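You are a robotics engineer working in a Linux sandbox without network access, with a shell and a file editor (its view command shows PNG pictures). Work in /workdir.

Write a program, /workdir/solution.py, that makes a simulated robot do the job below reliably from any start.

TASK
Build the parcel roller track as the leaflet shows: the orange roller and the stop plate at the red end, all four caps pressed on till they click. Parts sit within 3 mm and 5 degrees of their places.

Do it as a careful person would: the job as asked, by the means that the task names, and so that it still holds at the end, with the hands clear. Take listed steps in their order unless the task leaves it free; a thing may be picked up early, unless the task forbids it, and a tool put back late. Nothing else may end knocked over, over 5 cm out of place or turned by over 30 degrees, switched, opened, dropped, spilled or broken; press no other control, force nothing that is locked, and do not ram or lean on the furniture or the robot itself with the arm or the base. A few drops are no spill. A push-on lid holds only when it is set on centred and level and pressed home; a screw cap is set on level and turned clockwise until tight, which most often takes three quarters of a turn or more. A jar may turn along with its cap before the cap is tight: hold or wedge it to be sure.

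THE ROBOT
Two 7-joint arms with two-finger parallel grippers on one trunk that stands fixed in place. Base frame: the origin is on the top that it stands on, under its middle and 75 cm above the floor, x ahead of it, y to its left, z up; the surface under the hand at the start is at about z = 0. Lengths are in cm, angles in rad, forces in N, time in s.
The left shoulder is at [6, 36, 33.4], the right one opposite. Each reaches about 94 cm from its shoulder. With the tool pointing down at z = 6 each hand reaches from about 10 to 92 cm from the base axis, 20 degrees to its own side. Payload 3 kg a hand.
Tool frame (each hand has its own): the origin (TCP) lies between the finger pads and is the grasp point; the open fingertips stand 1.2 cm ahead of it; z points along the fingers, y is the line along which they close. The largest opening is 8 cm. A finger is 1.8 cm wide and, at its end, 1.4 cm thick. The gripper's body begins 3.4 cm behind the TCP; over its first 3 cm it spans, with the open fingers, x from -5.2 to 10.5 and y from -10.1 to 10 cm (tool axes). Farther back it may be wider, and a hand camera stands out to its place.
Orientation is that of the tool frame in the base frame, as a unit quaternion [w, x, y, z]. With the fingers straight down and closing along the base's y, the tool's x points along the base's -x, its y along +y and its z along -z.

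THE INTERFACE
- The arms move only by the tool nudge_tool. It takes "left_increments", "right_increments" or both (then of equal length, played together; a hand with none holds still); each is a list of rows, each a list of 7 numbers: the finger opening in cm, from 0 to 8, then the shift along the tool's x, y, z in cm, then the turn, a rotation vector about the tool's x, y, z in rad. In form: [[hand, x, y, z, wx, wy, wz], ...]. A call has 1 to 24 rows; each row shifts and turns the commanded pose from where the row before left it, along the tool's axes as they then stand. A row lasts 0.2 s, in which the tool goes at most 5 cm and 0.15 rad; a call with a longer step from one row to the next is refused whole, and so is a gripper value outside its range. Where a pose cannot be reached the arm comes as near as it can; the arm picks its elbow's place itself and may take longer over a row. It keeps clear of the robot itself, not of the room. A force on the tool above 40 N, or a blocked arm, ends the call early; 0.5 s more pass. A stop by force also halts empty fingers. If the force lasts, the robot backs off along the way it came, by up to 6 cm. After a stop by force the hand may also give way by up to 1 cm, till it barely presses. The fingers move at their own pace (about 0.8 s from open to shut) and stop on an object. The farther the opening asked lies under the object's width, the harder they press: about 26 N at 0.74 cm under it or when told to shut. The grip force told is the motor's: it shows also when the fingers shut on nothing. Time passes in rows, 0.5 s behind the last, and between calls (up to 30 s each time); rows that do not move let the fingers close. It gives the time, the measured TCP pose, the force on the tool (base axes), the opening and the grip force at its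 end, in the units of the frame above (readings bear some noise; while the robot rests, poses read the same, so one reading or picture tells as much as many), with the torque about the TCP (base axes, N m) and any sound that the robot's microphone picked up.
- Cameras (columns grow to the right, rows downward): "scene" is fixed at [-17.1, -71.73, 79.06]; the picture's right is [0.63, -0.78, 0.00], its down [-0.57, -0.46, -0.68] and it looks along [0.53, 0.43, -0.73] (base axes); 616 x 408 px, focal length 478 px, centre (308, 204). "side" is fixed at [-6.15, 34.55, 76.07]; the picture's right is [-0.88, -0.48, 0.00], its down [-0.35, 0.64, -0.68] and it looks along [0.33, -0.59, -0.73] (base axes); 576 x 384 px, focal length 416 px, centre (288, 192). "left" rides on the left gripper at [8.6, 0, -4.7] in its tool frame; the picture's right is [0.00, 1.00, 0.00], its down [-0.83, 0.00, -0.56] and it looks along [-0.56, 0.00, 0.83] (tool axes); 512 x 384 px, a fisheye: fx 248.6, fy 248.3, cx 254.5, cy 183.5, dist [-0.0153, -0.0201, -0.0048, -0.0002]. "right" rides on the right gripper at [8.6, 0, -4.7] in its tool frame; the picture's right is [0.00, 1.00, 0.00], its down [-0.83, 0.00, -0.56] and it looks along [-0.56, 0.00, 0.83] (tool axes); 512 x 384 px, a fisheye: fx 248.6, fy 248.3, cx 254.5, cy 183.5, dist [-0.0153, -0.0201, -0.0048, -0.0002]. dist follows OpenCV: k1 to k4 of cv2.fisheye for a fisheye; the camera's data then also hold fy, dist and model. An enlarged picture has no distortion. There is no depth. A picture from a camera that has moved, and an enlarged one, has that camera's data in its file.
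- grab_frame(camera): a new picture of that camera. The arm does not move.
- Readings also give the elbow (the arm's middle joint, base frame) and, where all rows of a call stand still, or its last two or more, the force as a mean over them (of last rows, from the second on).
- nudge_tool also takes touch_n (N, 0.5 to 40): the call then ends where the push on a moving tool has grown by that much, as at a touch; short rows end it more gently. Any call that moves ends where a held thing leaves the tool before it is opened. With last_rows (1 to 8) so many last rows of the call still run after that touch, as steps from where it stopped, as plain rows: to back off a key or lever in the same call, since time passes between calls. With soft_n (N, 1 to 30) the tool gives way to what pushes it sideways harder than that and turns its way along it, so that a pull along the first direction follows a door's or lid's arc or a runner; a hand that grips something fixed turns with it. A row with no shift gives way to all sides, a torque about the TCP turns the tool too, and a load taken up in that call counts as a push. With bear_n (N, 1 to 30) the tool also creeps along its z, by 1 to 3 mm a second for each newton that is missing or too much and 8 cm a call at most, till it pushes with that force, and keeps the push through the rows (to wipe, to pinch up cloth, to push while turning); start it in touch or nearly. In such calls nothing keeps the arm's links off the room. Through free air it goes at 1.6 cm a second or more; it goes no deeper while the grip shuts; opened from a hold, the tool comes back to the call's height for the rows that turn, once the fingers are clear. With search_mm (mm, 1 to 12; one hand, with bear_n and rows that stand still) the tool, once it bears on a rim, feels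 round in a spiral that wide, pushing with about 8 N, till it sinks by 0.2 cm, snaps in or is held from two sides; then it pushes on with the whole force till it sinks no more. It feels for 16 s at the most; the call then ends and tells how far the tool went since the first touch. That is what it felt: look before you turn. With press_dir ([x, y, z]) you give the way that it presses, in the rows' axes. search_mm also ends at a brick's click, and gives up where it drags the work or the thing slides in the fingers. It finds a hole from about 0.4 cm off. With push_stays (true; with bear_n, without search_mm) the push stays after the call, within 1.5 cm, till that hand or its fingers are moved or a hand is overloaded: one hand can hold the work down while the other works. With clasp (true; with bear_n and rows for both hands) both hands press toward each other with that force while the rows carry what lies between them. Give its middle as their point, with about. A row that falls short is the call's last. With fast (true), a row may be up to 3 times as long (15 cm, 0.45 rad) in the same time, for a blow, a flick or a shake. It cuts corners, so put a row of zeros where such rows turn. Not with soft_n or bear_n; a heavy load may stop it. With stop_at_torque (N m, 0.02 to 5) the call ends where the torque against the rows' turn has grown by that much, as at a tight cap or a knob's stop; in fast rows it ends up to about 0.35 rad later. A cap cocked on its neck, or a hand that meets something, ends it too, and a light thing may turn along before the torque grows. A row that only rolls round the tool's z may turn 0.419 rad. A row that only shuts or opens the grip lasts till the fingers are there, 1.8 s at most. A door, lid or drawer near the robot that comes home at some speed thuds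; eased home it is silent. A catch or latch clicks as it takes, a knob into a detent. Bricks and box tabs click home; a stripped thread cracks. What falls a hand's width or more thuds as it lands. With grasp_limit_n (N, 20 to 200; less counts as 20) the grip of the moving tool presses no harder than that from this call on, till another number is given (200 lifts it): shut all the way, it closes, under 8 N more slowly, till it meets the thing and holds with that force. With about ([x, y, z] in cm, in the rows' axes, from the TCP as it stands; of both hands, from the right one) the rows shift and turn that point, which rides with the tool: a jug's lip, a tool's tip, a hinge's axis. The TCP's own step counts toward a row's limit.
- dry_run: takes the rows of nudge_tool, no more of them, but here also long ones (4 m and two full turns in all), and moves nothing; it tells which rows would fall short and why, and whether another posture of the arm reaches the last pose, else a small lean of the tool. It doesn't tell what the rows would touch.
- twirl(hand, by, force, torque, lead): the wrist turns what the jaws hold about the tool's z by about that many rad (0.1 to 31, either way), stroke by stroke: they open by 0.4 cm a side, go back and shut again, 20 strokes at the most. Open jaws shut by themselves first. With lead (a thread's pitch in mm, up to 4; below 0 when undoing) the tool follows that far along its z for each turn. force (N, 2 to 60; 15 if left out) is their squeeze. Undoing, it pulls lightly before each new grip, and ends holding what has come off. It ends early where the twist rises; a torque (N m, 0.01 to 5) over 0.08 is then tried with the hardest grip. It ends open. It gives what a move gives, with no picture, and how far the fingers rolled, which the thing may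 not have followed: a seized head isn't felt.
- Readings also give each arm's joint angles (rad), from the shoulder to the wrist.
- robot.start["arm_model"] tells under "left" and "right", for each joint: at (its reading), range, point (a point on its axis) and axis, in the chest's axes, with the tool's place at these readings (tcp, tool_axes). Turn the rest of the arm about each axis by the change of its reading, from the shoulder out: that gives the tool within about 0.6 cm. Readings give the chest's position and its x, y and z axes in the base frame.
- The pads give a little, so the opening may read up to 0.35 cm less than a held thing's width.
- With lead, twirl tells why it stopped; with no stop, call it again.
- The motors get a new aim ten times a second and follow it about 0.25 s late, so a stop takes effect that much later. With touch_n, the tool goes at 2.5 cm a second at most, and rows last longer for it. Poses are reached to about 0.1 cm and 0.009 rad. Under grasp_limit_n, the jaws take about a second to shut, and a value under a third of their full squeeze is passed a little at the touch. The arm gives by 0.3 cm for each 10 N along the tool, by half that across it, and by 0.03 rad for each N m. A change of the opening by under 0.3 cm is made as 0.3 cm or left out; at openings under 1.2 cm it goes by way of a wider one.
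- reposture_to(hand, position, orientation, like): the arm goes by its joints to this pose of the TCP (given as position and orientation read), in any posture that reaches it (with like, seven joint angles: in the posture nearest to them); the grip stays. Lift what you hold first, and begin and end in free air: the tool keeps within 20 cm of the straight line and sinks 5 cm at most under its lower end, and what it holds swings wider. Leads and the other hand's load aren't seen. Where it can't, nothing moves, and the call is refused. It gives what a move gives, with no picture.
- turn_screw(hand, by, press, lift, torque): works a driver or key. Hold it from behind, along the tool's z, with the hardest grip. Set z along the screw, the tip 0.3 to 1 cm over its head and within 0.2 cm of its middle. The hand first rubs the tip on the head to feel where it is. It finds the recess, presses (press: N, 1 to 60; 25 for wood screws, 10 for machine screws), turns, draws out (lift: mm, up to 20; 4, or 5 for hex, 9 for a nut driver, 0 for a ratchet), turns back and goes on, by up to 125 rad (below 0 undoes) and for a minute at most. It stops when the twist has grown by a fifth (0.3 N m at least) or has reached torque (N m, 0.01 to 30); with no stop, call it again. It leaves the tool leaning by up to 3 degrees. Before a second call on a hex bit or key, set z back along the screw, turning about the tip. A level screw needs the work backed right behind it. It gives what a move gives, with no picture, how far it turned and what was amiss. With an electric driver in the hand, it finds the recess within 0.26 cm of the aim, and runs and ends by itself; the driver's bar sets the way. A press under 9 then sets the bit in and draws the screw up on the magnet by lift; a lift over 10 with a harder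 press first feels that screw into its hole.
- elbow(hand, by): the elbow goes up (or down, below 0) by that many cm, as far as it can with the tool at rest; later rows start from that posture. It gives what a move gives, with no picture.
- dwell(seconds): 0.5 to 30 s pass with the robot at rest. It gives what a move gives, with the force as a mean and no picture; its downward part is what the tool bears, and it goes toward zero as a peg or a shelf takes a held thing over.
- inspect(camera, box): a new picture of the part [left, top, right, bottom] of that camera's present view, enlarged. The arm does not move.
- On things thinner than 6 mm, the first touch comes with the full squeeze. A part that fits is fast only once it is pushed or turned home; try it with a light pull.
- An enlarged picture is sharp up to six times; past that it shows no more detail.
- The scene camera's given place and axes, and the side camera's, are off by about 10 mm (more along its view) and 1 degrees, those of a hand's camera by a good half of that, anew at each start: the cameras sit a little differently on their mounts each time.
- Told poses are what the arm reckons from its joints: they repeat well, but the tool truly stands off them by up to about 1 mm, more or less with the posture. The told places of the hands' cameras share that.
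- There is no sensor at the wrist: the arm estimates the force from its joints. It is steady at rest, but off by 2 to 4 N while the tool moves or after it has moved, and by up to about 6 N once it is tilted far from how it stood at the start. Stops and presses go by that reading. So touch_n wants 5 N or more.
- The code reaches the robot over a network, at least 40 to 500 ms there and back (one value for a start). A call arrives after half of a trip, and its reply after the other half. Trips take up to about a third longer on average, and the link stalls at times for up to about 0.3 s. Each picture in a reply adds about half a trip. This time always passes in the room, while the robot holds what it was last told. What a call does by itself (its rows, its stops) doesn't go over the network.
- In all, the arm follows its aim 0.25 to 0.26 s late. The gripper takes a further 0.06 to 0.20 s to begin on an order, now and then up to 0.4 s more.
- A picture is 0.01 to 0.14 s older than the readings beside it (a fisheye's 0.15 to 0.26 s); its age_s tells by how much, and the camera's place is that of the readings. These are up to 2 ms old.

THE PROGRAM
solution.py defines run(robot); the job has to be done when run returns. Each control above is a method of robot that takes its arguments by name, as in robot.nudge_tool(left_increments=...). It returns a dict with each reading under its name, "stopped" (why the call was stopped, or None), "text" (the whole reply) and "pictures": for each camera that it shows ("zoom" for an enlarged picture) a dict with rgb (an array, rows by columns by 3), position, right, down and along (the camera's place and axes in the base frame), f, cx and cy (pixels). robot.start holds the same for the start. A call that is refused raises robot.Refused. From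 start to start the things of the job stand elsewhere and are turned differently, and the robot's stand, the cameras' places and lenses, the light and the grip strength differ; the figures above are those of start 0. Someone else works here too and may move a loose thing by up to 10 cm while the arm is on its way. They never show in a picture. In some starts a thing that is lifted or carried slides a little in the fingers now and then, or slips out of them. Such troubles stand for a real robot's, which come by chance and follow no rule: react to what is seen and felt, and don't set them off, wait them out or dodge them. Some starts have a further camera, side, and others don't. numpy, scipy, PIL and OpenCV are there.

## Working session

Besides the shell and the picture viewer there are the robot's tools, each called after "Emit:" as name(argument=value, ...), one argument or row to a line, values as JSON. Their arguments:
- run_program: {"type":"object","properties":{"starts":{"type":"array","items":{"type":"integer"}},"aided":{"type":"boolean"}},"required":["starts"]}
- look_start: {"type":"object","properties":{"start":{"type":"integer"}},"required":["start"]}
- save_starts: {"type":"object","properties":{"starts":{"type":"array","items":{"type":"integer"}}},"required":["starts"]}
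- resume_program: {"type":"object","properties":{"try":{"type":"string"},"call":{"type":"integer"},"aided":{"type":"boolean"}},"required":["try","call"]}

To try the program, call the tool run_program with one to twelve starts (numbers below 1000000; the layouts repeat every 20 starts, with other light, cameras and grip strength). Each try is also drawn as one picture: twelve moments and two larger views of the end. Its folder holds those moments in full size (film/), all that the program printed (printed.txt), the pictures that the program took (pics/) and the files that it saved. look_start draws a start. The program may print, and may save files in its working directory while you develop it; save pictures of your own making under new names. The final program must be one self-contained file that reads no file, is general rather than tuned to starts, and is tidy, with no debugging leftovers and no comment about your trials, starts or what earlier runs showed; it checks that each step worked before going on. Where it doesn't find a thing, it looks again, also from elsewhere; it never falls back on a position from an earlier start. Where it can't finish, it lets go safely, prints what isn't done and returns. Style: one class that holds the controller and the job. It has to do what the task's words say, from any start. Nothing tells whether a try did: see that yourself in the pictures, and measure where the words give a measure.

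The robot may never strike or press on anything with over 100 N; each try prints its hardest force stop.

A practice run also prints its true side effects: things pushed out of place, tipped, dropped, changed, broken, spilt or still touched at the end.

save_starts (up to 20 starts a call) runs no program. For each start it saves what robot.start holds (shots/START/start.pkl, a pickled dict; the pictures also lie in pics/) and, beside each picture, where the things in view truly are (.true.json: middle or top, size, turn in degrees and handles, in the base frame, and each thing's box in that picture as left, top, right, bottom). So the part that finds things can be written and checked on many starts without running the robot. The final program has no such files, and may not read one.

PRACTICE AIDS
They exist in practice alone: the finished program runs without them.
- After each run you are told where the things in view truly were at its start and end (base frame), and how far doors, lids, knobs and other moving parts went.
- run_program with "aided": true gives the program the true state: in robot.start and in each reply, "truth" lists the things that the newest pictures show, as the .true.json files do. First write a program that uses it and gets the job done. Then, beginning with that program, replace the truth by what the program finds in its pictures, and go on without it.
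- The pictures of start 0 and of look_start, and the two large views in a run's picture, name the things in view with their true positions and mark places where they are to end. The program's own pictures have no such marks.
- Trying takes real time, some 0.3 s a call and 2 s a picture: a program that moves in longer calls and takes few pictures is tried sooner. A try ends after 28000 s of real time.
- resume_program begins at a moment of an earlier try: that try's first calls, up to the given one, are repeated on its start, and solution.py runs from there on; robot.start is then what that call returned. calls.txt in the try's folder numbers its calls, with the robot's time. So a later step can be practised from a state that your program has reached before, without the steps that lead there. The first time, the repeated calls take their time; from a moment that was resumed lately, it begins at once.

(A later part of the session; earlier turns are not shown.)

View /workdir/v/a.png

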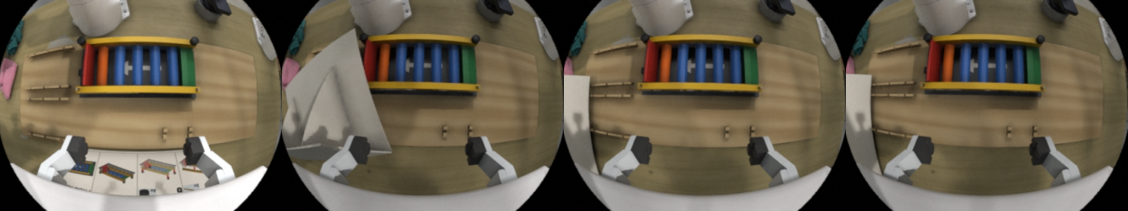

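```bash
cd /workdir && wc -l src/*.py && cat src/c_find.py
```

```text
   353 src/a_geo.py
   255 src/b_vis.py
   326 src/c_find.py
  1203 src/d_job.py
    34 src/drops.py
    86 src/z_dev.py
  2257 total


# ----------------------------------------------------------------------------------- parts

SAME = [np.eye(4)]
END_FOR_END = [np.eye(4), turn("z", 180)]
ROLLED = [flip @ turn("x", angle) for angle in (0, -20, 20) for flip in END_FOR_END]
SPUN = [turn("z", angle) for angle in range(0, 360, 10)]
ON_SIDE, OVERTURNED = turn("x", 90), turn("x", 180)
TUMBLED = SAME + [OVERTURNED] + [turn("z", yaw) @ turn("y", tilt)
                                 for tilt in (45, 90, 135) for yaw in range(0, 360, 45)]
PAD_MIDDLE = 0.3        # ahead of the TCP
FINGER_TIP = 1.2


def side_grips(width, offsets, heights, pitches, leans=(0,), frame=np.eye(4), extra=0.0):
    """Grips across the y axis of a frame on a part; the first choices cost least.

    `take` is the tool's pose in the part's frame when the fingers close, `span` apart. They
    may lean then; the part lines up with the pads, and the tool holds it at the pose `hold`.
    """
    grips = []
    for x, z, pitch, lean in product(offsets, heights, pitches, leans):
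        at, angled = frame @ shift(x, 0, z), hand_pose((0, 0, 0), 0, pitch) @ shift(z=-PAD_MIDDLE)
        cost = extra + 0.06 * x ** 2 + 2 * abs(z - heights[0]) + 0.04 * abs(pitch - pitches[0])
        grips.append(Record(cost=cost + 0.15 * abs(lean), pitch=pitch, width=width,
                            span=width + 0.025 * abs(lean), hold=at @ angled,
                            take=at @ turn("x", lean) @ angled))
    return grips


def fallen_grips(rest, width, height, offsets, pitches, leans=(0, 10, -10), depth=1.9):
    """Grips on a part that lies turned by `rest`, as deep as the ground allows."""
    grips = []
    for flip, pitch in product(END_FOR_END, pitches):
        tips = 0.9 * (np.cos(np.radians(pitch)) + abs(np.sin(np.radians(pitch))))
        deep = tips + max(0.15 - height / 2, height / 2 - depth)
        heights = (deep, deep + 0.35) if height > 1 else (deep,)
        grips += side_grips(width, offsets, heights, (pitch,), leans, inverse(rest) @ flip)
    return grips


def ball_grips(pose, bed):
    """Grips along and across the bed that take a cap as if it were a ball, however it is turned."""
    frames = [inverse(pose) @ shift(*place_of(pose)) @ turn("z", heading(bed) + yaw)
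              for yaw in range(0, 360, 90)]
    grips = [grip for frame in frames
             for grip in side_grips(1.9, (0,), (0.5, 0.7, 0.9, 1.1), (0, 20), frame=frame)]
    for grip in grips:
        grip.span = 2.6
    return grips


def ramp_grips(depth):
    """One finger tip takes the low face over the given depth, the other pad the high one.

    A leaning hand reaches deeper, since the low side sinks as the ramp lines up with the pads.
    """
    def pose(x, yaw, lean):
        sine, cosine = np.sin(np.radians(lean)), np.cos(np.radians(lean))
        tip = (0.55 + min(depth + 2.5 * sine, 1.25 - 2 * sine)) * cosine - 2.1 * sine
        return shift(x, 0, 0.4) @ turn("x", lean) @ hand_pose((0, 0, FINGER_TIP - tip), yaw)

    return [Record(cost=0.1 * x ** 2 + 0.03 * lean ** 2 - 3 * (depth - 0.6), pitch=0, width=4.2,
                   span=4.2 + 0.033 * lean, hold=pose(x, yaw, 0), take=pose(x, yaw, lean))
            for x, yaw, lean in product(np.arange(-3.5, 3.6, 0.7), (0, 180), (0, 3, 5, 7, 9))]


def kind(name, shape, colour, block, twins=SAME, grips=(), spare_grips=(), falls=(), entry=0.0,
         drop=0.0, round_about="", top=(0, 0), stand=None, lift=0.0):
    """Describes a kind of part.

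    `block` is the length, width and height that it shows, `twins` are the turns that leave it
    unchanged, and `falls` those in which it may come to lie. `grips` serve to put it in its
    seat, `spare_grips` only to move it. It meets the track at the height `entry` over its
    seat, is guided well enough to be let go at the height `drop`, and can be pressed on at the
    place `top`. At first it may wait in a `stand`, which holds it `lift` over the board.
    """
    return Record(name=name, shape=shape, colour=colour, block=block, twins=twins, grips=grips,
                  spare_grips=spare_grips, rests=[np.eye(4), *falls], entry=entry, drop=drop,
                  top=(*top, block[2] / 2), stand=stand, lift=lift,
                  turns_that_show=np.array([axis != round_about for axis in "xyz"]))


def roller_kind(colour):
    return kind(colour + " roller", roller_shape(colour), colour, (10, 2.2, 2.5), ROLLED,
                side_grips(2.5, (0, 1, -1, 2, -2), (0.1, 0.35, 0.6), (32, 35, 28, 22, 12)),
                side_grips(2.5, (0, 2, 4, -2, -4), (0.35, 0.7), (20, 0, 40)),
                entry=2.15, round_about="x", stand=stand_shape(5.8, 0.3, 3.3, -1.5), lift=0.25)


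LONG_OFFSETS = (0, 1.5, -1.5, 2.3, -2.3, 3.2, -3.2, 4.5, -4.5)
END_OFFSETS = (6, -6, 8, 10, 12, 13.4)
BED = kind("bed", bed_shape(), "grey", (31, 15.1, BED_THICKNESS))
BARE_BED = make_shape([box((-15.5, 15.5), (-7.56, 7.56), (-3, 0))], spacing=0.5)    # no pins, no underside
LEAFLET = kind("leaflet", leaflet_shape(), "grey", (42, 5, 0.2))
RAIL = kind("rail", rail_shape(), "metal", (28.6, 1.4, 2.8), END_FOR_END,
            side_grips(1.4, LONG_OFFSETS, (0.6, 0.85), (33, 36, 29, 24)),
            side_grips(1.4, END_OFFSETS, (0.2,), (30, 10))
            + fallen_grips(ON_SIDE, 2.8, 1.4, (2.15, 6.4, 10.1), (25, 5))
            + fallen_grips(OVERTURNED, 1.4, 2.8, (2.15, 6.4, 10.1), (25, 5)),
            [ON_SIDE, OVERTURNED], PIN_TOP, top=(2.15, 0))
BAR = kind("guide bar", bar_shape(), "yellow", (28.6, 1.4, 2.2), END_FOR_END,
           side_grips(1.4, LONG_OFFSETS[:-2], (0.4, 0.6), (33, 36, 29, 24)),
           side_grips(1.4, END_OFFSETS, (0.4,), (30, 10))
           + fallen_grips(ON_SIDE, 2.2, 1.4, (3, 6, 9, 12), (25, 5)),
           [ON_SIDE], PIN_TOP - 2.8)
BLUE_ROLLER, ORANGE_ROLLER = roller_kind("blue"), roller_kind("orange")
PLATE = kind("stop plate", plate_shape(), "red", (10, 0.7, 6.2), END_FOR_END,
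             side_grips(0.6, (0, 1, 2, 3), (2.3, 2.6), (28, 33, 22), (0, 4, -4, 8, -8)),
             fallen_grips(ON_SIDE, 6.2, 0.6, (2, 3.6), (0, 10), (0,)),
             [ON_SIDE], 2.8, stand=stand_shape(3.4, 0.45, 1.2, -3.3), lift=0.2)
RAMP = kind("ramp", ramp_shape(), "green", (10, 4.2, 3.1), SAME, ramp_grips(0.6),
            ramp_grips(1.1) + fallen_grips(turn("x", -90), 3.1, 4.2, (2, 3.6), (20, 0), (0,))
            + fallen_grips(OVERTURNED, 4.2, 3.1, (2, 3.6), (20, 0), (0, 10, -10, 20, -20), 1.1),
            [turn("x", -90), turn("x", 148)], 2.8, 2.4, top=(0, 0.7))
CAP = kind("cap", cap_shape(), "black", (1.8, 1.8, 1.7), SPUN,
           side_grips(2.0, (0,), (0.6,), (30, 22, 37, 44, 10, 0, -8))
           + side_grips(2.0, (0,), (0.9,), (54, 50), extra=2),
           fallen_grips(turn("y", 90), 2.0, 2.0, (0,), (-9, 45, 15), (0,))
           + fallen_grips(OVERTURNED, 2.0, 1.7, (0,), (-9, 45), (0,)),
           [turn("y", 90), OVERTURNED], 1.2, 0.45, "z")
KINDS = PLATE, RAMP, BAR, RAIL, BLUE_ROLLER, ORANGE_ROLLER, CAP
LONG = RAIL, BAR


def steps_of_leaflet(near):
    """Each part and its seat in the bed's frame, in the order of the leaflet.

    `near` is the sign of the side that lies toward the robot.
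    """
    rows = near * RAIL_GAP, -near * RAIL_GAP
    across = turn("z", -90)
    steps = [(RAIL, shift(0, y, 1.4)) for y in rows]
    steps += [(ORANGE_ROLLER, shift(SLOTS[5], 0, 1.9) @ across)]
    steps += [(BLUE_ROLLER, shift(x, 0, 1.9) @ across) for x in SLOTS[4:0:-1]]
    steps += [(RAMP, shift(SLOTS[0] - 1.1, 0, 1.55) @ across)]
    steps += [(PLATE, shift(SLOTS[6], 0, 3.1) @ across)]
    steps += [(BAR, shift(0, y, 3.9)) for y in rows]
    steps += [(CAP, shift(x, y, 5.85)) for y in rows for x in (PIN_REACH, -PIN_REACH)]
    return [Record(kind=part, seat=seat, part=None) for part, seat in steps]


def misfit(part_kind, pose, goal):
    """How far the ends of a part are from where they should be, in the goal's axes."""
    high = part_kind.shape.bounds.corners.max(axis=0)
    ends = np.outer((-1, 1), (0, 0, high[2]) if part_kind is CAP else (high[0], 0, 0))
    return np.abs(apply(inverse(goal) @ pose, ends) - ends).max(axis=0)


def levelled(part_kind, pose):
    """The pose of a round part, turned about its axis so that its y axis lies level."""
    if part_kind.turns_that_show.all():
        return pose
    axis = "xyz"[np.argmin(part_kind.turns_that_show)]
    spun = [pose @ turn(axis, angle) for angle in range(0, 360, 2)]
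    return min(spun, key=lambda pose: abs(pose[2, 1]) - 0.01 * pose[2, 2])


# ------------------------------------------------------------------------------ searching

SEARCH_AREA = (6.0, 60.0, -84.0, 36.0)      # x from, to, y from, to
CELL = 0.25
LAYER = 0.5


def area_round(place, reach):
    x, y, _ = np.round(place)
    return x - reach, x + reach, y - reach, y + reach


def beyond(area, places):
    """How far places lie outside an area."""
    flat = np.asarray(places)[:, :2]
    return np.abs(flat - np.clip(flat, area[::2], area[1::2])).sum(axis=1)


def evidence(views, colour, levels, blockers, lookalikes=(), area=SEARCH_AREA):
    """A map from above of where a block between two levels could have the given colour.

    A view tells nothing where it shows a blocker before the place or a lookalike behind it.
    For black things the bed is a lookalike wherever it lies bare.
    """
    bed = [item for item in blockers if item.shape is BED.shape and colour == "black"]
    on_bed = [item for item in blockers if not among(item, bed)]
    xs, ys = np.meshgrid(np.arange(*area[:2], CELL), np.arange(*area[2:], CELL))
    total, weight = np.full(xs.shape, 0.003), np.full(xs.shape, 0.01)
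    for view in views:
        eye, match, known = place_of(view.pose), np.ones(xs.shape), np.ones(xs.shape)
        for z in levels:
            points = np.stack([xs, ys, np.full(xs.shape, z)], axis=2)
            pixels = project(view, points.reshape(-1, 3))
            known *= in_picture(view, pixels).reshape(xs.shape)
            rgb = colours_at(view, pixels.reshape(*xs.shape, 2))
            match = np.minimum(match, likeness(rgb, colour, view.white))
        coarse = points[1::2, 1::2]
        covered = hidden(eye, coarse.reshape(-1, 3), [*view.gripper, *blockers], 0.2)
        behind = 2 * coarse.reshape(-1, 3) - eye
        covered |= hidden(eye, behind, lookalikes, 0.2)
        bare = np.flatnonzero(hidden(eye, behind, bed, 0.2))
        covered[bare] |= ~hidden(eye, behind[bare], on_bed, -0.15)
        known *= cv2.resize(np.float32(covered.reshape(coarse.shape[:2])), xs.shape[::-1]) < 0.1
        known *= (25 / np.linalg.norm(points - eye, axis=2)) ** 3
        total += known * match
        weight += known
    return np.float32(total / weight), xs, ys


def block_places(views, colour, size, floor, blockers, count):
    """The likeliest poses of a coloured block that lies on a level."""
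    length, width, height = size
    levels = floor + height * np.array([1.0] if colour == "metal" else [0.8, 0.2])
    shown, xs, ys = evidence(views, colour, levels, blockers)
    half = np.ceil((np.hypot(length, width) / 2 + 1.5) / CELL)
    across, down = np.meshgrid(*[np.arange(-half, half + 1) * CELL] * 2)
    best, angles = np.full(shown.shape, -1.0), np.zeros(shown.shape)
    for angle in np.arange(0, np.pi, 1.0 / length):
        a = np.abs(across * np.cos(angle) + down * np.sin(angle)) - length / 2
        b = np.abs(down * np.cos(angle) - across * np.sin(angle)) - width / 2
        inside = ramp_up(-np.maximum(a, b), 0, CELL)
        ring = np.abs(np.maximum(a, b) - 0.8) < 0.5
        score = cv2.filter2D(shown, -1, inside / inside.sum() - 0.8 * ring / ring.sum())
        angles[score > best] = angle
        best = np.maximum(best, score)
    places = []
    while len(places) < count and best.max() > 0.25:
        at = np.unravel_index(np.argmax(best), best.shape)
        pose = shift(xs[at], ys[at], floor + height / 2) @ turn("z", np.degrees(angles[at]))
        places.append(pose)
        local = np.abs(apply(inverse(pose), np.stack([xs, ys, 0 * xs], axis=2)))
        best[(local[..., 0] < 0.7 * length + 0.3) & (local[..., 1] < width / 2 + 0.9)] = -1
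    return places


def colour_probes(part_kind, rest, random):
    """Points of a lying part that show its colour, and points round it that do not."""
    corners = apply(rest, part_kind.shape.bounds.corners)
    low, high = corners.min(axis=0), corners.max(axis=0)
    points = random.uniform(low - (1.3, 1.3, 0), high + (1.3, 1.3, 0), (6000, 3))
    depth = np.min([depth_in(solid, apply(inverse(rest), points))
                    for solid in part_kind.shape.pieces if solid.colour], axis=0)
    inner = points[(depth < 0) & (depth > -0.3)][:90]
    outer = points[(depth > 0.6) & (depth < 1.3)][:90]
    if part_kind.colour == "metal":
        inner[:, 2] = outer[:, 2] = high[2]
    return inner, outer, low[2]


def likely_poses(views, part_kind, others, area, doubtful=()):
    """Poses in which a part, lying in any way, fills the places that show its colour.

    Gives a few for each way to rest, the best first. Colour near doubtful poses counts less.
    """
    colour = "bright" if part_kind.colour == "metal" else part_kind.colour
    lookalikes = [item for item in others if item.shape is part_kind.shape or item.shape.radius > 20]
    layers = [evidence(views, colour, [z], others, lookalikes, area) for z in np.arange(0, 10, LAYER)]
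    volume, (_, xs, ys) = np.stack([layer[0].T for layer in layers], axis=2), layers[0]
    for pose in doubtful:
        volume[np.hypot(xs - pose[0, 3], ys - pose[1, 3]).T < 3] *= 0.5
    origin, cell = np.array([area[0], area[2], 0]), np.array([CELL, CELL, LAYER])
    random = np.random.default_rng(0)
    chance = np.float64(volume.ravel()) ** 6 + 1e-12
    length = part_kind.block[0]
    found = []
    for rest in part_kind.rests:
        inner, outer, bottom = colour_probes(part_kind, rest, random)

        def score(places, turns):
            def mean(points):
                cells = (places[:, None] + points @ turns.inv().as_matrix() - origin) / cell
                values = map_coordinates(volume, cells.reshape(-1, 3).T, order=1, mode="nearest")
                return values.reshape(len(places), -1).mean(axis=1)

            tilt = 1 - turns.as_matrix()[:, 2, 2]
            sunk = np.maximum(0, -0.1 - places[:, 2] - bottom)
            astray = beyond(area, places) + beyond(SEARCH_AREA, places)
            return mean(inner) - 0.6 * mean(outer) - 0.01 * places[:, 2] - 0.3 * tilt - sunk - astray

        count = 12000
        tilts = random.normal(size=(count, 3)) * (0.2, min(0.2, 2 / length), 0)
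        turns = Rotation.from_rotvec(np.outer(random.uniform(0, 2 * np.pi, count), UP)) \
            * Rotation.from_rotvec(tilts)
        seeds = np.unravel_index(random.choice(len(chance), count, p=chance / chance.sum()), volume.shape)
        places = origin + np.transpose(seeds) * cell - turns.apply(random.choice(inner, count))
        order = np.argsort(-score(places, turns))
        groups = np.c_[places[:, :2] // 1.5, turns.apply((1, 0, 0))[:, :2] > 0][order]
        best = order[np.sort(np.unique(groups, axis=0, return_index=True)[1])[:200]]
        places, quaternions = places[best], turns[best].as_quat()
        scores = score(places, Rotation.from_quat(quaternions))
        for size in np.geomspace(1.0, 0.08, 90):
            turns = Rotation.from_quat(quaternions)
            steps = size * random.normal(size=(len(places), 6)) * (random.random((len(places), 6)) < 0.4)
            new_places = places + turns.apply(steps[:, :3] * (0.4 + 0.1 * length, 0.6, 0.8))
            new_turns = turns * Rotation.from_rotvec(steps[:, 3:] * (0.2, 1 / length, 1 / length))
            new_scores = score(new_places, new_turns)
            better = new_scores > scores
            places[better], scores[better] = new_places[better], new_scores[better]
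            quaternions[better] = new_turns.as_quat()[better]
        for _ in range(8):
            k = np.argmax(scores)
            pose = motion(np.r_[places[k], Rotation.from_quat(quaternions[k]).as_rotvec()])
            found.append(Record(score=scores[k], pose=pose @ rest))
            same_way = (Rotation.from_quat(quaternions).apply((1, 0, 0)) @ pose[:3, 0] > 0.8) | (length < 2)
            scores[(np.linalg.norm(places - places[k], axis=1) < 1 + 0.15 * length) & same_way] = -1
    return [guess.pose for guess in sorted(found, key=lambda guess: -guess.score) if guess.score > 0.15]


def fit_freely(views, part_kind, guesses, others):
    """Fits a part from each of some rough poses; gives the results, the best first."""
    length, fits = part_kind.block[0], []
    spread = np.array([0.3, 0.3, 0.3, 0.12, min(0.2, 0.5 / length), min(0.2, 0.5 / length)])
    if part_kind is CAP:
        spread[3:] = 0.2
    spread[3:] *= part_kind.turns_that_show + 0.001
    for pose in guesses:
        for share in (1.0, 0.4):
            found = fit(views, [thing(part_kind.shape, pose)], others, share * spread, pose)
            pose = found.pose
        fits.append(found)
    return sorted(fits, key=lambda found: -found.merit)[:3]


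def best_views(views, point, count):
    """The views that show a point from nearest."""
    showing = [view for view in views if in_picture(view, project(view, [point]), 15)[0]]
    return sorted(showing, key=lambda view: np.linalg.norm(place_of(view.pose) - point))[:count]
```

```bash
cd /workdir && sed -n 1,420p src/d_job.py
```

```text
# -------------------------------------------------------------------------------- the job

WIDE = (96, 0, 416, 320)            # parts of a hand camera's view to enlarge
AHEAD = (96, 0, 416, 160)
SURVEY_POSES = [hand_pose((36, y, 26), 0, 34) for y in (-24, 4, -52)]
OUTER_POSES = [hand_pose((x, y, 30), yaw, 34) for x, y, yaw in
               ((46, 18, 0), (26, 12, 60), (22, -12, 70), (26, -66, -45), (46, -68, 0))]
# Yaw, pitch and roll of the hand, and the camera's place measured from the bed's middle.
CALIBRATION_VIEWS = {
    "right": [(0, 34, 0, (3.4, 0, 25.6)), (0, 45, 18, (3.4, -3, 22.6)),
              (30, 20, -20, (0.4, 9, 26.6)), (95, 34, 0, (2.4, 2, 25.6)),
              (100, 58, 0, (0.4, 10, 22.6)), (70, 30, 22, (8.4, 0, 24.6))],
    "left": [(-90, 6, 0, (2, 13, 25)), (-70, 12, -20, (5, 13, 25)), (-35, 22, -22, (2, 10, 25)),
             (30, 25, -20, (-2, 6, 25)), (0, 45, -18, (4, 5, 23)), (0, 34, 0, (3, 0, 25))]}
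MEETINGS = [shift(*place) @ turn("z", yaw) @ turn("x", roll)     # of a part between the hands
            for place in ((32, 0, 22), (36, 0, 28)) for yaw in (0, 30, -30, 180, 150, 210)
            for roll in range(0, 360, 15)]
WALLS = box((64, 84), (-110, 100), (0, 80)), box((-40, 84), (-110, -93), (0, 80))
FREE_AREA = (10.0, 50.0, -68.0, 22.0)       # over the board; elsewhere a low hand feels its way
BOARD_TOP = 0.6
JAW_ROOMS = 1.1, 0.5                # openings beyond a part's width when taking it
LET_GO = 0.5                        # and the least when letting go of it
HANDOVER_ROOM = 1.8
RUN_UP = 0.6                        # between a finger and the part that it is to push
REST = np.zeros(6)                  # a step that does not move


def cheapest(options, count=None):
    return sorted(options, key=lambda option: option.cost)[:count]


def points_down(hand):
    return hand[2, 2] < -0.4 and abs(hand[2, 1]) < 0.5


def awkwardness(arm, hand):
    """A cost for a hand's pose at a handover, where it should reach in from its own side."""
    _, inward, upward = hand[:3, 2] * (1, arm.mirror, 1)
    return strain(arm, hand) + 6 * max(0.0, 0.6 - inward) + 6 * max(0.0, upward + 0.2)


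@contextmanager
def supposing(part, pose):
    """Lets plans be made as if a part stood at another pose."""
    present, part.pose = part.pose, pose
    yield
    part.pose = present


def pushes(part):
    """Ways to push a part with the shut fingers: direction, distance, and poses to start from."""
    base = shift(*part.pose[:2, 3], max(BOARD_TOP, lowest(part))) @ turn("z", heading(part.pose))
    sides = []
    if part.kind in LONG:
        sides = [(base @ turn("z", angle), 14.3, 0.35) for angle in (90, -90)]
    elif part.kind is RAMP and part.pose[2, 2] > 0.99:
        sides = [(base, 2.1, 1.9), (base @ turn("z", 180), 2.1, 0.4)]
    for (frame, behind, height), distance in product(sides, (3.5, 2.8, 2, 1.2)):
        tip = frame @ shift(0, behind + RUN_UP, height)
        yield -frame[:3, 1], distance, [
            tip @ turn("x", lean) @ hand_pose((0, finger, FINGER_TIP), yaw)
            for lean in (0, 10, 20) for yaw, finger in ((0, 1.4), (180, 1.4), (90, 0.9), (270, 0.9))]


def drags(cap, bed):
    """The like for a cap, which is drawn along under the finger tips."""
    top = shift(*place_of(cap.pose) + 1.35 * UP) @ turn("z", heading(bed))
    starts = [top @ hand_pose((0, 0, 0), yaw, pitch) @ shift(0.8 * (pitch > 0), aside, -FINGER_TIP)
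              for yaw in range(0, 360, 90) for pitch in (0, 30, 45, 60) for aside in (0, 1.1, -1.1)]
    for angle, distance in product((0, 30, -30, 90, -90, 150, -150, 180), (5.0, 3.0)):
        yield (top @ turn("z", angle))[:3, 0], distance, starts


class TrackBuilder:
    """Moves the robot, keeps track of where everything is, and does the leaflet's steps."""

    def __init__(self, robot):
        self.robot, self.reading = robot, robot.start
        self.arms = self.right, self.left = self.make_arm("right", 1), self.make_arm("left", -1)
        self.arm = self.right           # the one that is at work
        self.sounds, self.at_rest = [], True
        self.bed = self.leaflet = None
        self.frame = None               # the bed's pose as the working hand last saw it
        self.parts, self.stands, self.steps, self.spots = [], [], [], []
        self.snags = []                 # poses at which a hand has met something unseen
        self.last_seen = {}             # by kind, the places at which parts went missing
        self.false_leads = []           # where a missing part was looked for in vain
        self.in_doubt = False           # whether things may have moved since the last survey
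        columns = [post(arm.shoulder[0] - 1, arm.shoulder[1], [(0, 7.5), (40, 7.5)], sides=12)
                   for arm in self.arms]
        self.room = [thing(make_shape([solid], spacing=3), np.eye(4)) for solid in (
            *columns, post(0, 0, [(0, 5.5), (40, 5.5)], sides=12), *WALLS)]
        # The robot keeps its hands clear of its own arms, but not what they carry.
        bases = [post(*arm.shoulder[:2], [(0, 10.5), (40, 10.5)]) for arm in self.arms]
        self.bases = [thing(make_shape([solid], spacing=9), np.eye(4)) for solid in bases]

    def make_arm(self, side, mirror):
        start = self.robot.start
        arm = Record(
            side=side, mirror=mirror, jaws=8.0, white=None,
            shoulder=np.add(start["chest position"], start["arm_model"][side]["point"][1]),
            park=hand_pose((28, -66 * mirror, 36), -45 * mirror, 15),
            at_ease=None,               # its joint angles there
            offset=np.eye(4),           # makes the poses of both arms agree
            mount=np.eye(4),            # how the camera sits off its told place
            aside=0.0,                  # how far the fingers stand off the tool, along its y
            held=None, planned=None,    # the part in the fingers and the grip chosen for it
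            grip=None)                  # the part's pose in the tool frame
        arm.fisheye = make_view(start["pictures"][side], arm, self.pose_of(arm), 8.0)
        arm.camera = inverse(self.pose_of(arm)) @ arm.fisheye.told
        return arm

    # ---- the arms

    def pose_of(self, arm):
        pose = shift(*self.reading[arm.side + "_position"])
        quaternion = np.roll(self.reading[arm.side + "_orientation"], -1)
        pose[:3, :3] = Rotation.from_quat(quaternion).as_matrix()
        return arm.offset @ pose

    @property
    def hand(self):
        return self.pose_of(self.arm)

    @property
    def opening(self):
        return self.reading[self.arm.side + "_opening"]

    @property
    def held(self):
        return self.arm.held

    def other(self, arm):
        return self.left if arm is self.right else self.right

    def take_reading(self, reply):
        self.reading = reply
        for line in reply["text"].splitlines():
            if line.startswith("heard"):
                self.sounds += re.findall("snap|click|pop", line)
        for arm in self.arms:
            if arm.held is not None:
                arm.held.pose = self.pose_of(arm) @ arm.grip

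    def nudge(self, steps, **options):
        """Plays the steps; tells whether all of them ran."""
        self.at_rest = False
        for first in range(0, len(steps), 24):
            self.take_reading(self.robot.nudge_tool(**rows(self.arm, steps[first:first + 24]), **options))
            if "left the tool" in (self.reading["stopped"] or ""):
                raise RuntimeError("the part slipped in the fingers")
            if self.reading["stopped"] or "out of reach" in self.reading["text"]:
                return False
        return True

    def move(self, *legs, **options):
        """Goes along straight legs, each a pose and a pace in cm per row, and comes to rest."""
        poses = [self.hand]
        for goal, pace in legs:
            start = poses[-1]
            distance, angle = gap(start, goal)
            count = int(np.ceil(max(distance / pace, angle / min(0.13, 0.05 * pace), 1)))
            poses += [blend(start, goal, k / count) for k in range(1, count + 1)]
        return self.nudge(steps_along(poses) + [REST], **options)

    def set_jaws(self, opening):
        self.arm.jaws = min(8.0, max(0.0, opening))
        self.nudge([REST])

    def in_reach(self, poses, other_poses=()):
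        """Whether the working hand can go through its poses, and then the other through its own."""
        steps = steps_along([self.hand, *poses])
        trial = rows(self.arm, steps + [REST] * len(other_poses))
        if len(other_poses):
            other = self.other(self.arm)
            trial.update(rows(other, [REST] * len(steps) + steps_along([self.pose_of(other), *other_poses])))
        try:
            return "every row is in reach" in self.robot.dry_run(**trial)["text"]
        except self.robot.Refused:
            return False

    def obstacles(self, without=None, floor=BOARD_TOP):
        level = floor - BOARD_TOP - BED_THICKNESS
        ground = [thing(GROUND, self.bed.pose @ shift(z=level))] if self.bed is not None else []
        return self.visible_things(without) + ground + self.room

    def routes(self, arm, start, goal, load=None, grip=None, avoid=()):
        """Ways from one pose to another over the top of the track, the best first."""
        def carried(hand):
            return [thing(load.shape, hand @ grip)] if load is not None else []

        def movers(hand):
            return whole_hand(hand, arm.jaws if load is None else 2.0) + carried(hand)

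        def aloft(hand):
            return raised(hand, max(0.0, BOARD_TOP + 8.8 - min(map(lowest, movers(hand)))))

        obstacles = self.obstacles(load) + list(avoid)
        first, last = aloft(start), aloft(goal)
        found = []
        for out, up in ((0, 0), (4, 0), (8, 0), (-5, 0), (0, 6), (5, 6), (-5, 8)):
            way = [first]
            for share in (0.25, 0.5, 0.75):
                point = place_of(first) * (1 - share) + place_of(last) * share + (out, 0, up)
                angles = hand_angles(arm, first) * (1 - share) + hand_angles(arm, last) * share
                way.append(aloft(hand_pose(point, *angles)))
            way.append(last)
            checks = [blend(a, b, share) for a, b in zip(way, way[1:]) for share in (0.5, 1)][:-1]
            cost = 0.15 * (abs(out) + up) + max(strain(arm, hand) for hand in checks)
            if found and cost > min(known for known, _ in found) + 1:
                continue
            cost += max(crowding(movers(hand), obstacles, 1.2, 0.3) for hand in checks)
            cost += 2 * max(crowding(carried(hand), self.bases, 2.5, -1.0) for hand in checks)
            if cost < BLOCKED:
                found.append((cost, way + [goal]))
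        return [way for _, way in sorted(found, key=lambda pair: pair[0])]

    def free_for(self, pose):
        """Whether the empty working hand can go to a pose nearby, with room and at ease."""
        return (strain(self.arm, pose) < 2.5 + strain(self.arm, self.hand) / 2
                and crowding(whole_hand(pose, self.arm.jaws), self.obstacles(self.held)) < BLOCKED
                and self.in_reach([pose]))

    def raise_elbow(self):
        """An elbow swings aside where the arm folds tightly; this brings it back up."""
        side = self.arm.side
        if abs(self.reading[side + "_joint angles"][2]) > 1.1:
            for away in ((9, 0, 5), (5, 0, 5), (0, 0, 8)):
                if self.free_for(shift(*away) @ self.hand):
                    self.move((shift(*away) @ self.hand, 2.0))
                    break
            self.take_reading(self.robot.elbow(hand=side, by=30))

    def unwind(self):
        """Takes an empty hand aside by its joints, which frees a wrist that is at its limits."""
        arm = self.arm
        if arm.held is not None:
            return
        self.move((raised(self.hand, max(0.0, 24 - self.hand[2, 3])), 2.0), touch_n=15)
        self.move((shift(y=-14 * arm.mirror) @ self.hand, 2.0), touch_n=15)
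        if self.hand[2, 3] > 20:
            quaternion = np.roll(Rotation.from_matrix(arm.park[:3, :3]).as_quat(), 1)
            with suppress(self.robot.Refused):
                self.take_reading(self.robot.reposture_to(
                    hand=arm.side, position=place_of(arm.park).tolist(),
                    orientation=quaternion.tolist(), like=arm.at_ease))

    def travel(self, goal):
        """Goes to a pose in free air; slowly and by touch where that may not be free."""
        arm, other = self.arm, self.other(self.arm)
        avoid = whole_hand(self.pose_of(other), self.reading[other.side + "_opening"])
        for remedy in (None, self.raise_elbow, self.unwind):
            if remedy is not None:
                remedy()
            for way in self.routes(arm, self.hand, goal, arm.held, arm.grip, avoid)[:3]:
                if self.in_reach(way):
                    pace = 4.0 if arm.held is None else 3.0
                    legs = [(way[0], 2.0)] + [(pose, pace) for pose in way[1:-1]] + [(goal, 2.0)]
                    unsure = (goal[2, 3] < 25 and beyond(FREE_AREA, [place_of(goal)])[0] > 0) \
                        or any(gap(pose, snag)[0] < 8 for pose, snag in product(way, self.snags))
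                    if not self.move(*legs, **({"touch_n": 18} if unsure else {})):
                        self.snags.append(self.hand)
                        raise RuntimeError("the arm was stopped on its way")
                    return
        raise RuntimeError("there is no free way")

    def has_way_to(self, goal):
        if crowding(whole_hand(goal, self.arm.jaws), self.obstacles(self.held)) >= BLOCKED:
            return False
        return any(map(self.in_reach, self.routes(self.arm, self.hand, goal)[:2]))

    def park(self):
        if gap(self.hand, self.arm.park)[0] > 1:
            self.travel(self.arm.park)
        self.raise_elbow()

    def use(self, arm):
        """Puts an arm to work, once the other has gone aside."""
        self.arm = self.other(arm)
        self.park()
        self.arm = arm

    # ---- the eyes

    def look(self, window=None):
        if not self.at_rest:
            self.take_reading(self.robot.dwell(seconds=0.5))
            self.at_rest = True
        side = self.arm.side
        if window is None:
            picture = self.robot.grab_frame(camera=side)["pictures"][side]
        else:
            picture = self.robot.inspect(camera=side, box=list(window))["pictures"]["zoom"]
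        view = make_view(picture, self.arm, self.hand, self.opening)
        self.arm.white = view.white
        return view

    def close_up(self, points):
        """An enlarged picture of the given points."""
        fisheye, camera = self.arm.fisheye, self.hand @ self.arm.camera @ self.arm.mount
        pixels = project(fisheye, points, camera)
        local = apply(inverse(camera), points)
        above = max(0.0, (-local[:, 1] / local[:, 2]).max() - 0.8)      # over the upper border
        low, high = pixels.min(axis=0) - 14, pixels.max(axis=0) + 14
        middle, half = (low + high) / 2, np.maximum((high - low) / 2, 42)
        half[0] = min(160, max(half[0], 170 * above))
        size = np.array(fisheye.rgb.shape[1::-1])
        low = np.clip(middle - half, 0, size - 8)
        high = np.clip(np.minimum(middle + half, high + 20), low + 8, size)
        return self.look(map(int, [*low, *high]))

    def viewpoint(self, camera, yaw, pitch=34, roll=0):
        """The pose of the hand that puts its camera at a place."""
        return hand_pose(camera, yaw, pitch, roll) @ shift(*-place_of(self.arm.camera))

    def visible_things(self, *without):
        known = [self.bed, self.leaflet, *self.stands, *self.parts]
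        return [item for item in known if item is not None and not among(item, without)]

    def find_bed(self):
        """The rough pose of the bed, with its red end."""
        for pose in SURVEY_POSES + OUTER_POSES:
            self.travel(pose)
            view = self.look()
            guesses = [place @ flip @ shift(z=BED_THICKNESS / 2) for flip in END_FOR_END
                       for place in block_places([view], BED.colour, BED.block, BOARD_TOP, [], 2)]
            fits = [fit([view], [thing(BED.shape, guess)], [], (0.8, 0.8, 0.5, 0.015, 0.015, 0.04))
                    for guess in guesses]
            fits = [found for found in fits if found.support > 0.7]
            if fits:
                rough = max(fits, key=lambda found: found.merit).pose
                return shift(*rough[:2, 3], BOARD_TOP + BED_THICKNESS) @ turn("z", heading(rough))
        raise RuntimeError("the bed was not found")

    def calibrate_on(self, bed):
        """Calibrates the working hand's camera; returns the bed's exact pose and the views."""
        arm, views = self.arm, []
        goals = [self.viewpoint(place_of(bed) + camera, *angles)
                 for *angles, camera in CALIBRATION_VIEWS[arm.side]]
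        self.travel(goals[0])
        for goal in goals:
            if self.in_reach([goal]) and self.move((goal, 4.0)):
                views.append(self.look((96, 24, 416, 344)))
        for spread in ((1, 1, 0.6, 0.015, 0.015, 0.03), (0.1, 0.1, 0.1, 0.003, 0.003, 0.003)):
            fits = [(view, fit([view], [thing(BED.shape, bed)], [], spread)) for view in views]
            fits = [(view, found.matches) for view, found in fits if found.support > 0.6]
            if len(fits) < 4:
                raise RuntimeError("a hand camera could not be calibrated")
            arm.mount, bed = calibrate(*zip(*fits), bed)
            for view in views:
                view.pose = view.told @ arm.mount
        return bed, views

    def set_up(self):
        """Finds the bed, calibrates both hands on it, and finds the parts."""
        self.move((raised(self.hand, 5), 4.0), (self.right.park, 4.0))
        self.arm = self.left
        self.move((hand_pose((42, 20, 36)), 4.0), (self.left.park, 4.0))
        for arm in self.arms:
            arm.at_ease = [float(angle) for angle in self.reading[arm.side + "_joint angles"]]
        self.use(self.right)
        bed, views = self.calibrate_on(self.find_bed())
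        self.bed = thing(BED.shape, bed)
        self.steps = steps_of_leaflet(np.sign(apply(inverse(bed), self.right.shoulder)[1]))
        views += self.look_over(SURVEY_POSES)
        self.find_leaflet(views)
        for part_kind in KINDS:
            self.find_waiting(views, part_kind)
        self.stands = [thing(part.kind.stand, part.pose) for part in self.parts if part.kind.stand]
        self.mark_out_spots()
        self.in_doubt = any(map(self.missing, KINDS))
        self.use(self.left)
        self.left.offset = shift(*(place_of(bed) - place_of(self.calibrate_on(bed)[0])))

    @property
    def board_level(self):
        return self.bed.pose[2, 3] - BED_THICKNESS

    def on_board(self, part_kind, pose):
        """The pose of a part that stands upright on the board, in its stand if it has one."""
        height = self.board_level + part_kind.lift + part_kind.block[2] / 2
        return shift(*pose[:2, 3], height) @ turn("z", heading(pose))

    def built(self):
        return [step.part for step in self.steps if step.part is not None]

    def loose(self, part_kind):
        return [part for part in self.parts if part.kind is part_kind and not among(part, self.built())]

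    def missing(self, part_kind):
        return sum(step.kind is part_kind for step in self.steps) - \
            sum(part.kind is part_kind for part in self.parts)

    def forget(self, part):
        """Has a part looked for anew before the next step."""
        self.parts = [other for other in self.parts if other is not part]
        self.last_seen.setdefault(part.kind.name, []).append(place_of(part.pose))
        self.in_doubt = True

    def has_room(self, part):
        """Whether a part can be where it seems to be; it may have the bed's pins in it."""
        solid = [thing(BARE_BED, self.bed.pose), *self.visible_things(self.bed), *self.room]
        nearest = min(lowest(part), *(clearance(part, other, 1) for other in solid))
        floats = part.kind is CAP and nearest > 0.45 and lowest(part) > BOARD_TOP + 0.45 \
            and clearance(part, self.bed, 1) > 0.45
        return beyond(SEARCH_AREA, [place_of(part.pose)])[0] == 0 and nearest > -0.45 and not floats

    def look_over(self, poses):
        views = []
        for pose in sorted(poses, key=lambda pose: pose[1, 3], reverse=self.hand[1, 3] > -24):
            self.travel(pose)
            views.append(self.look())
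        return views

    def find_leaflet(self, views):
        for place in block_places(views, LEAFLET.colour, LEAFLET.block, 0.0, [self.bed], 2):
            foot = place @ turn("z", 180 * (place[:2, 1] @ place[:2, 3] < 0)) @ shift(y=-2.5)
            found = fit(best_views(views, place_of(foot), 4), [thing(LEAFLET.shape, foot)],
```

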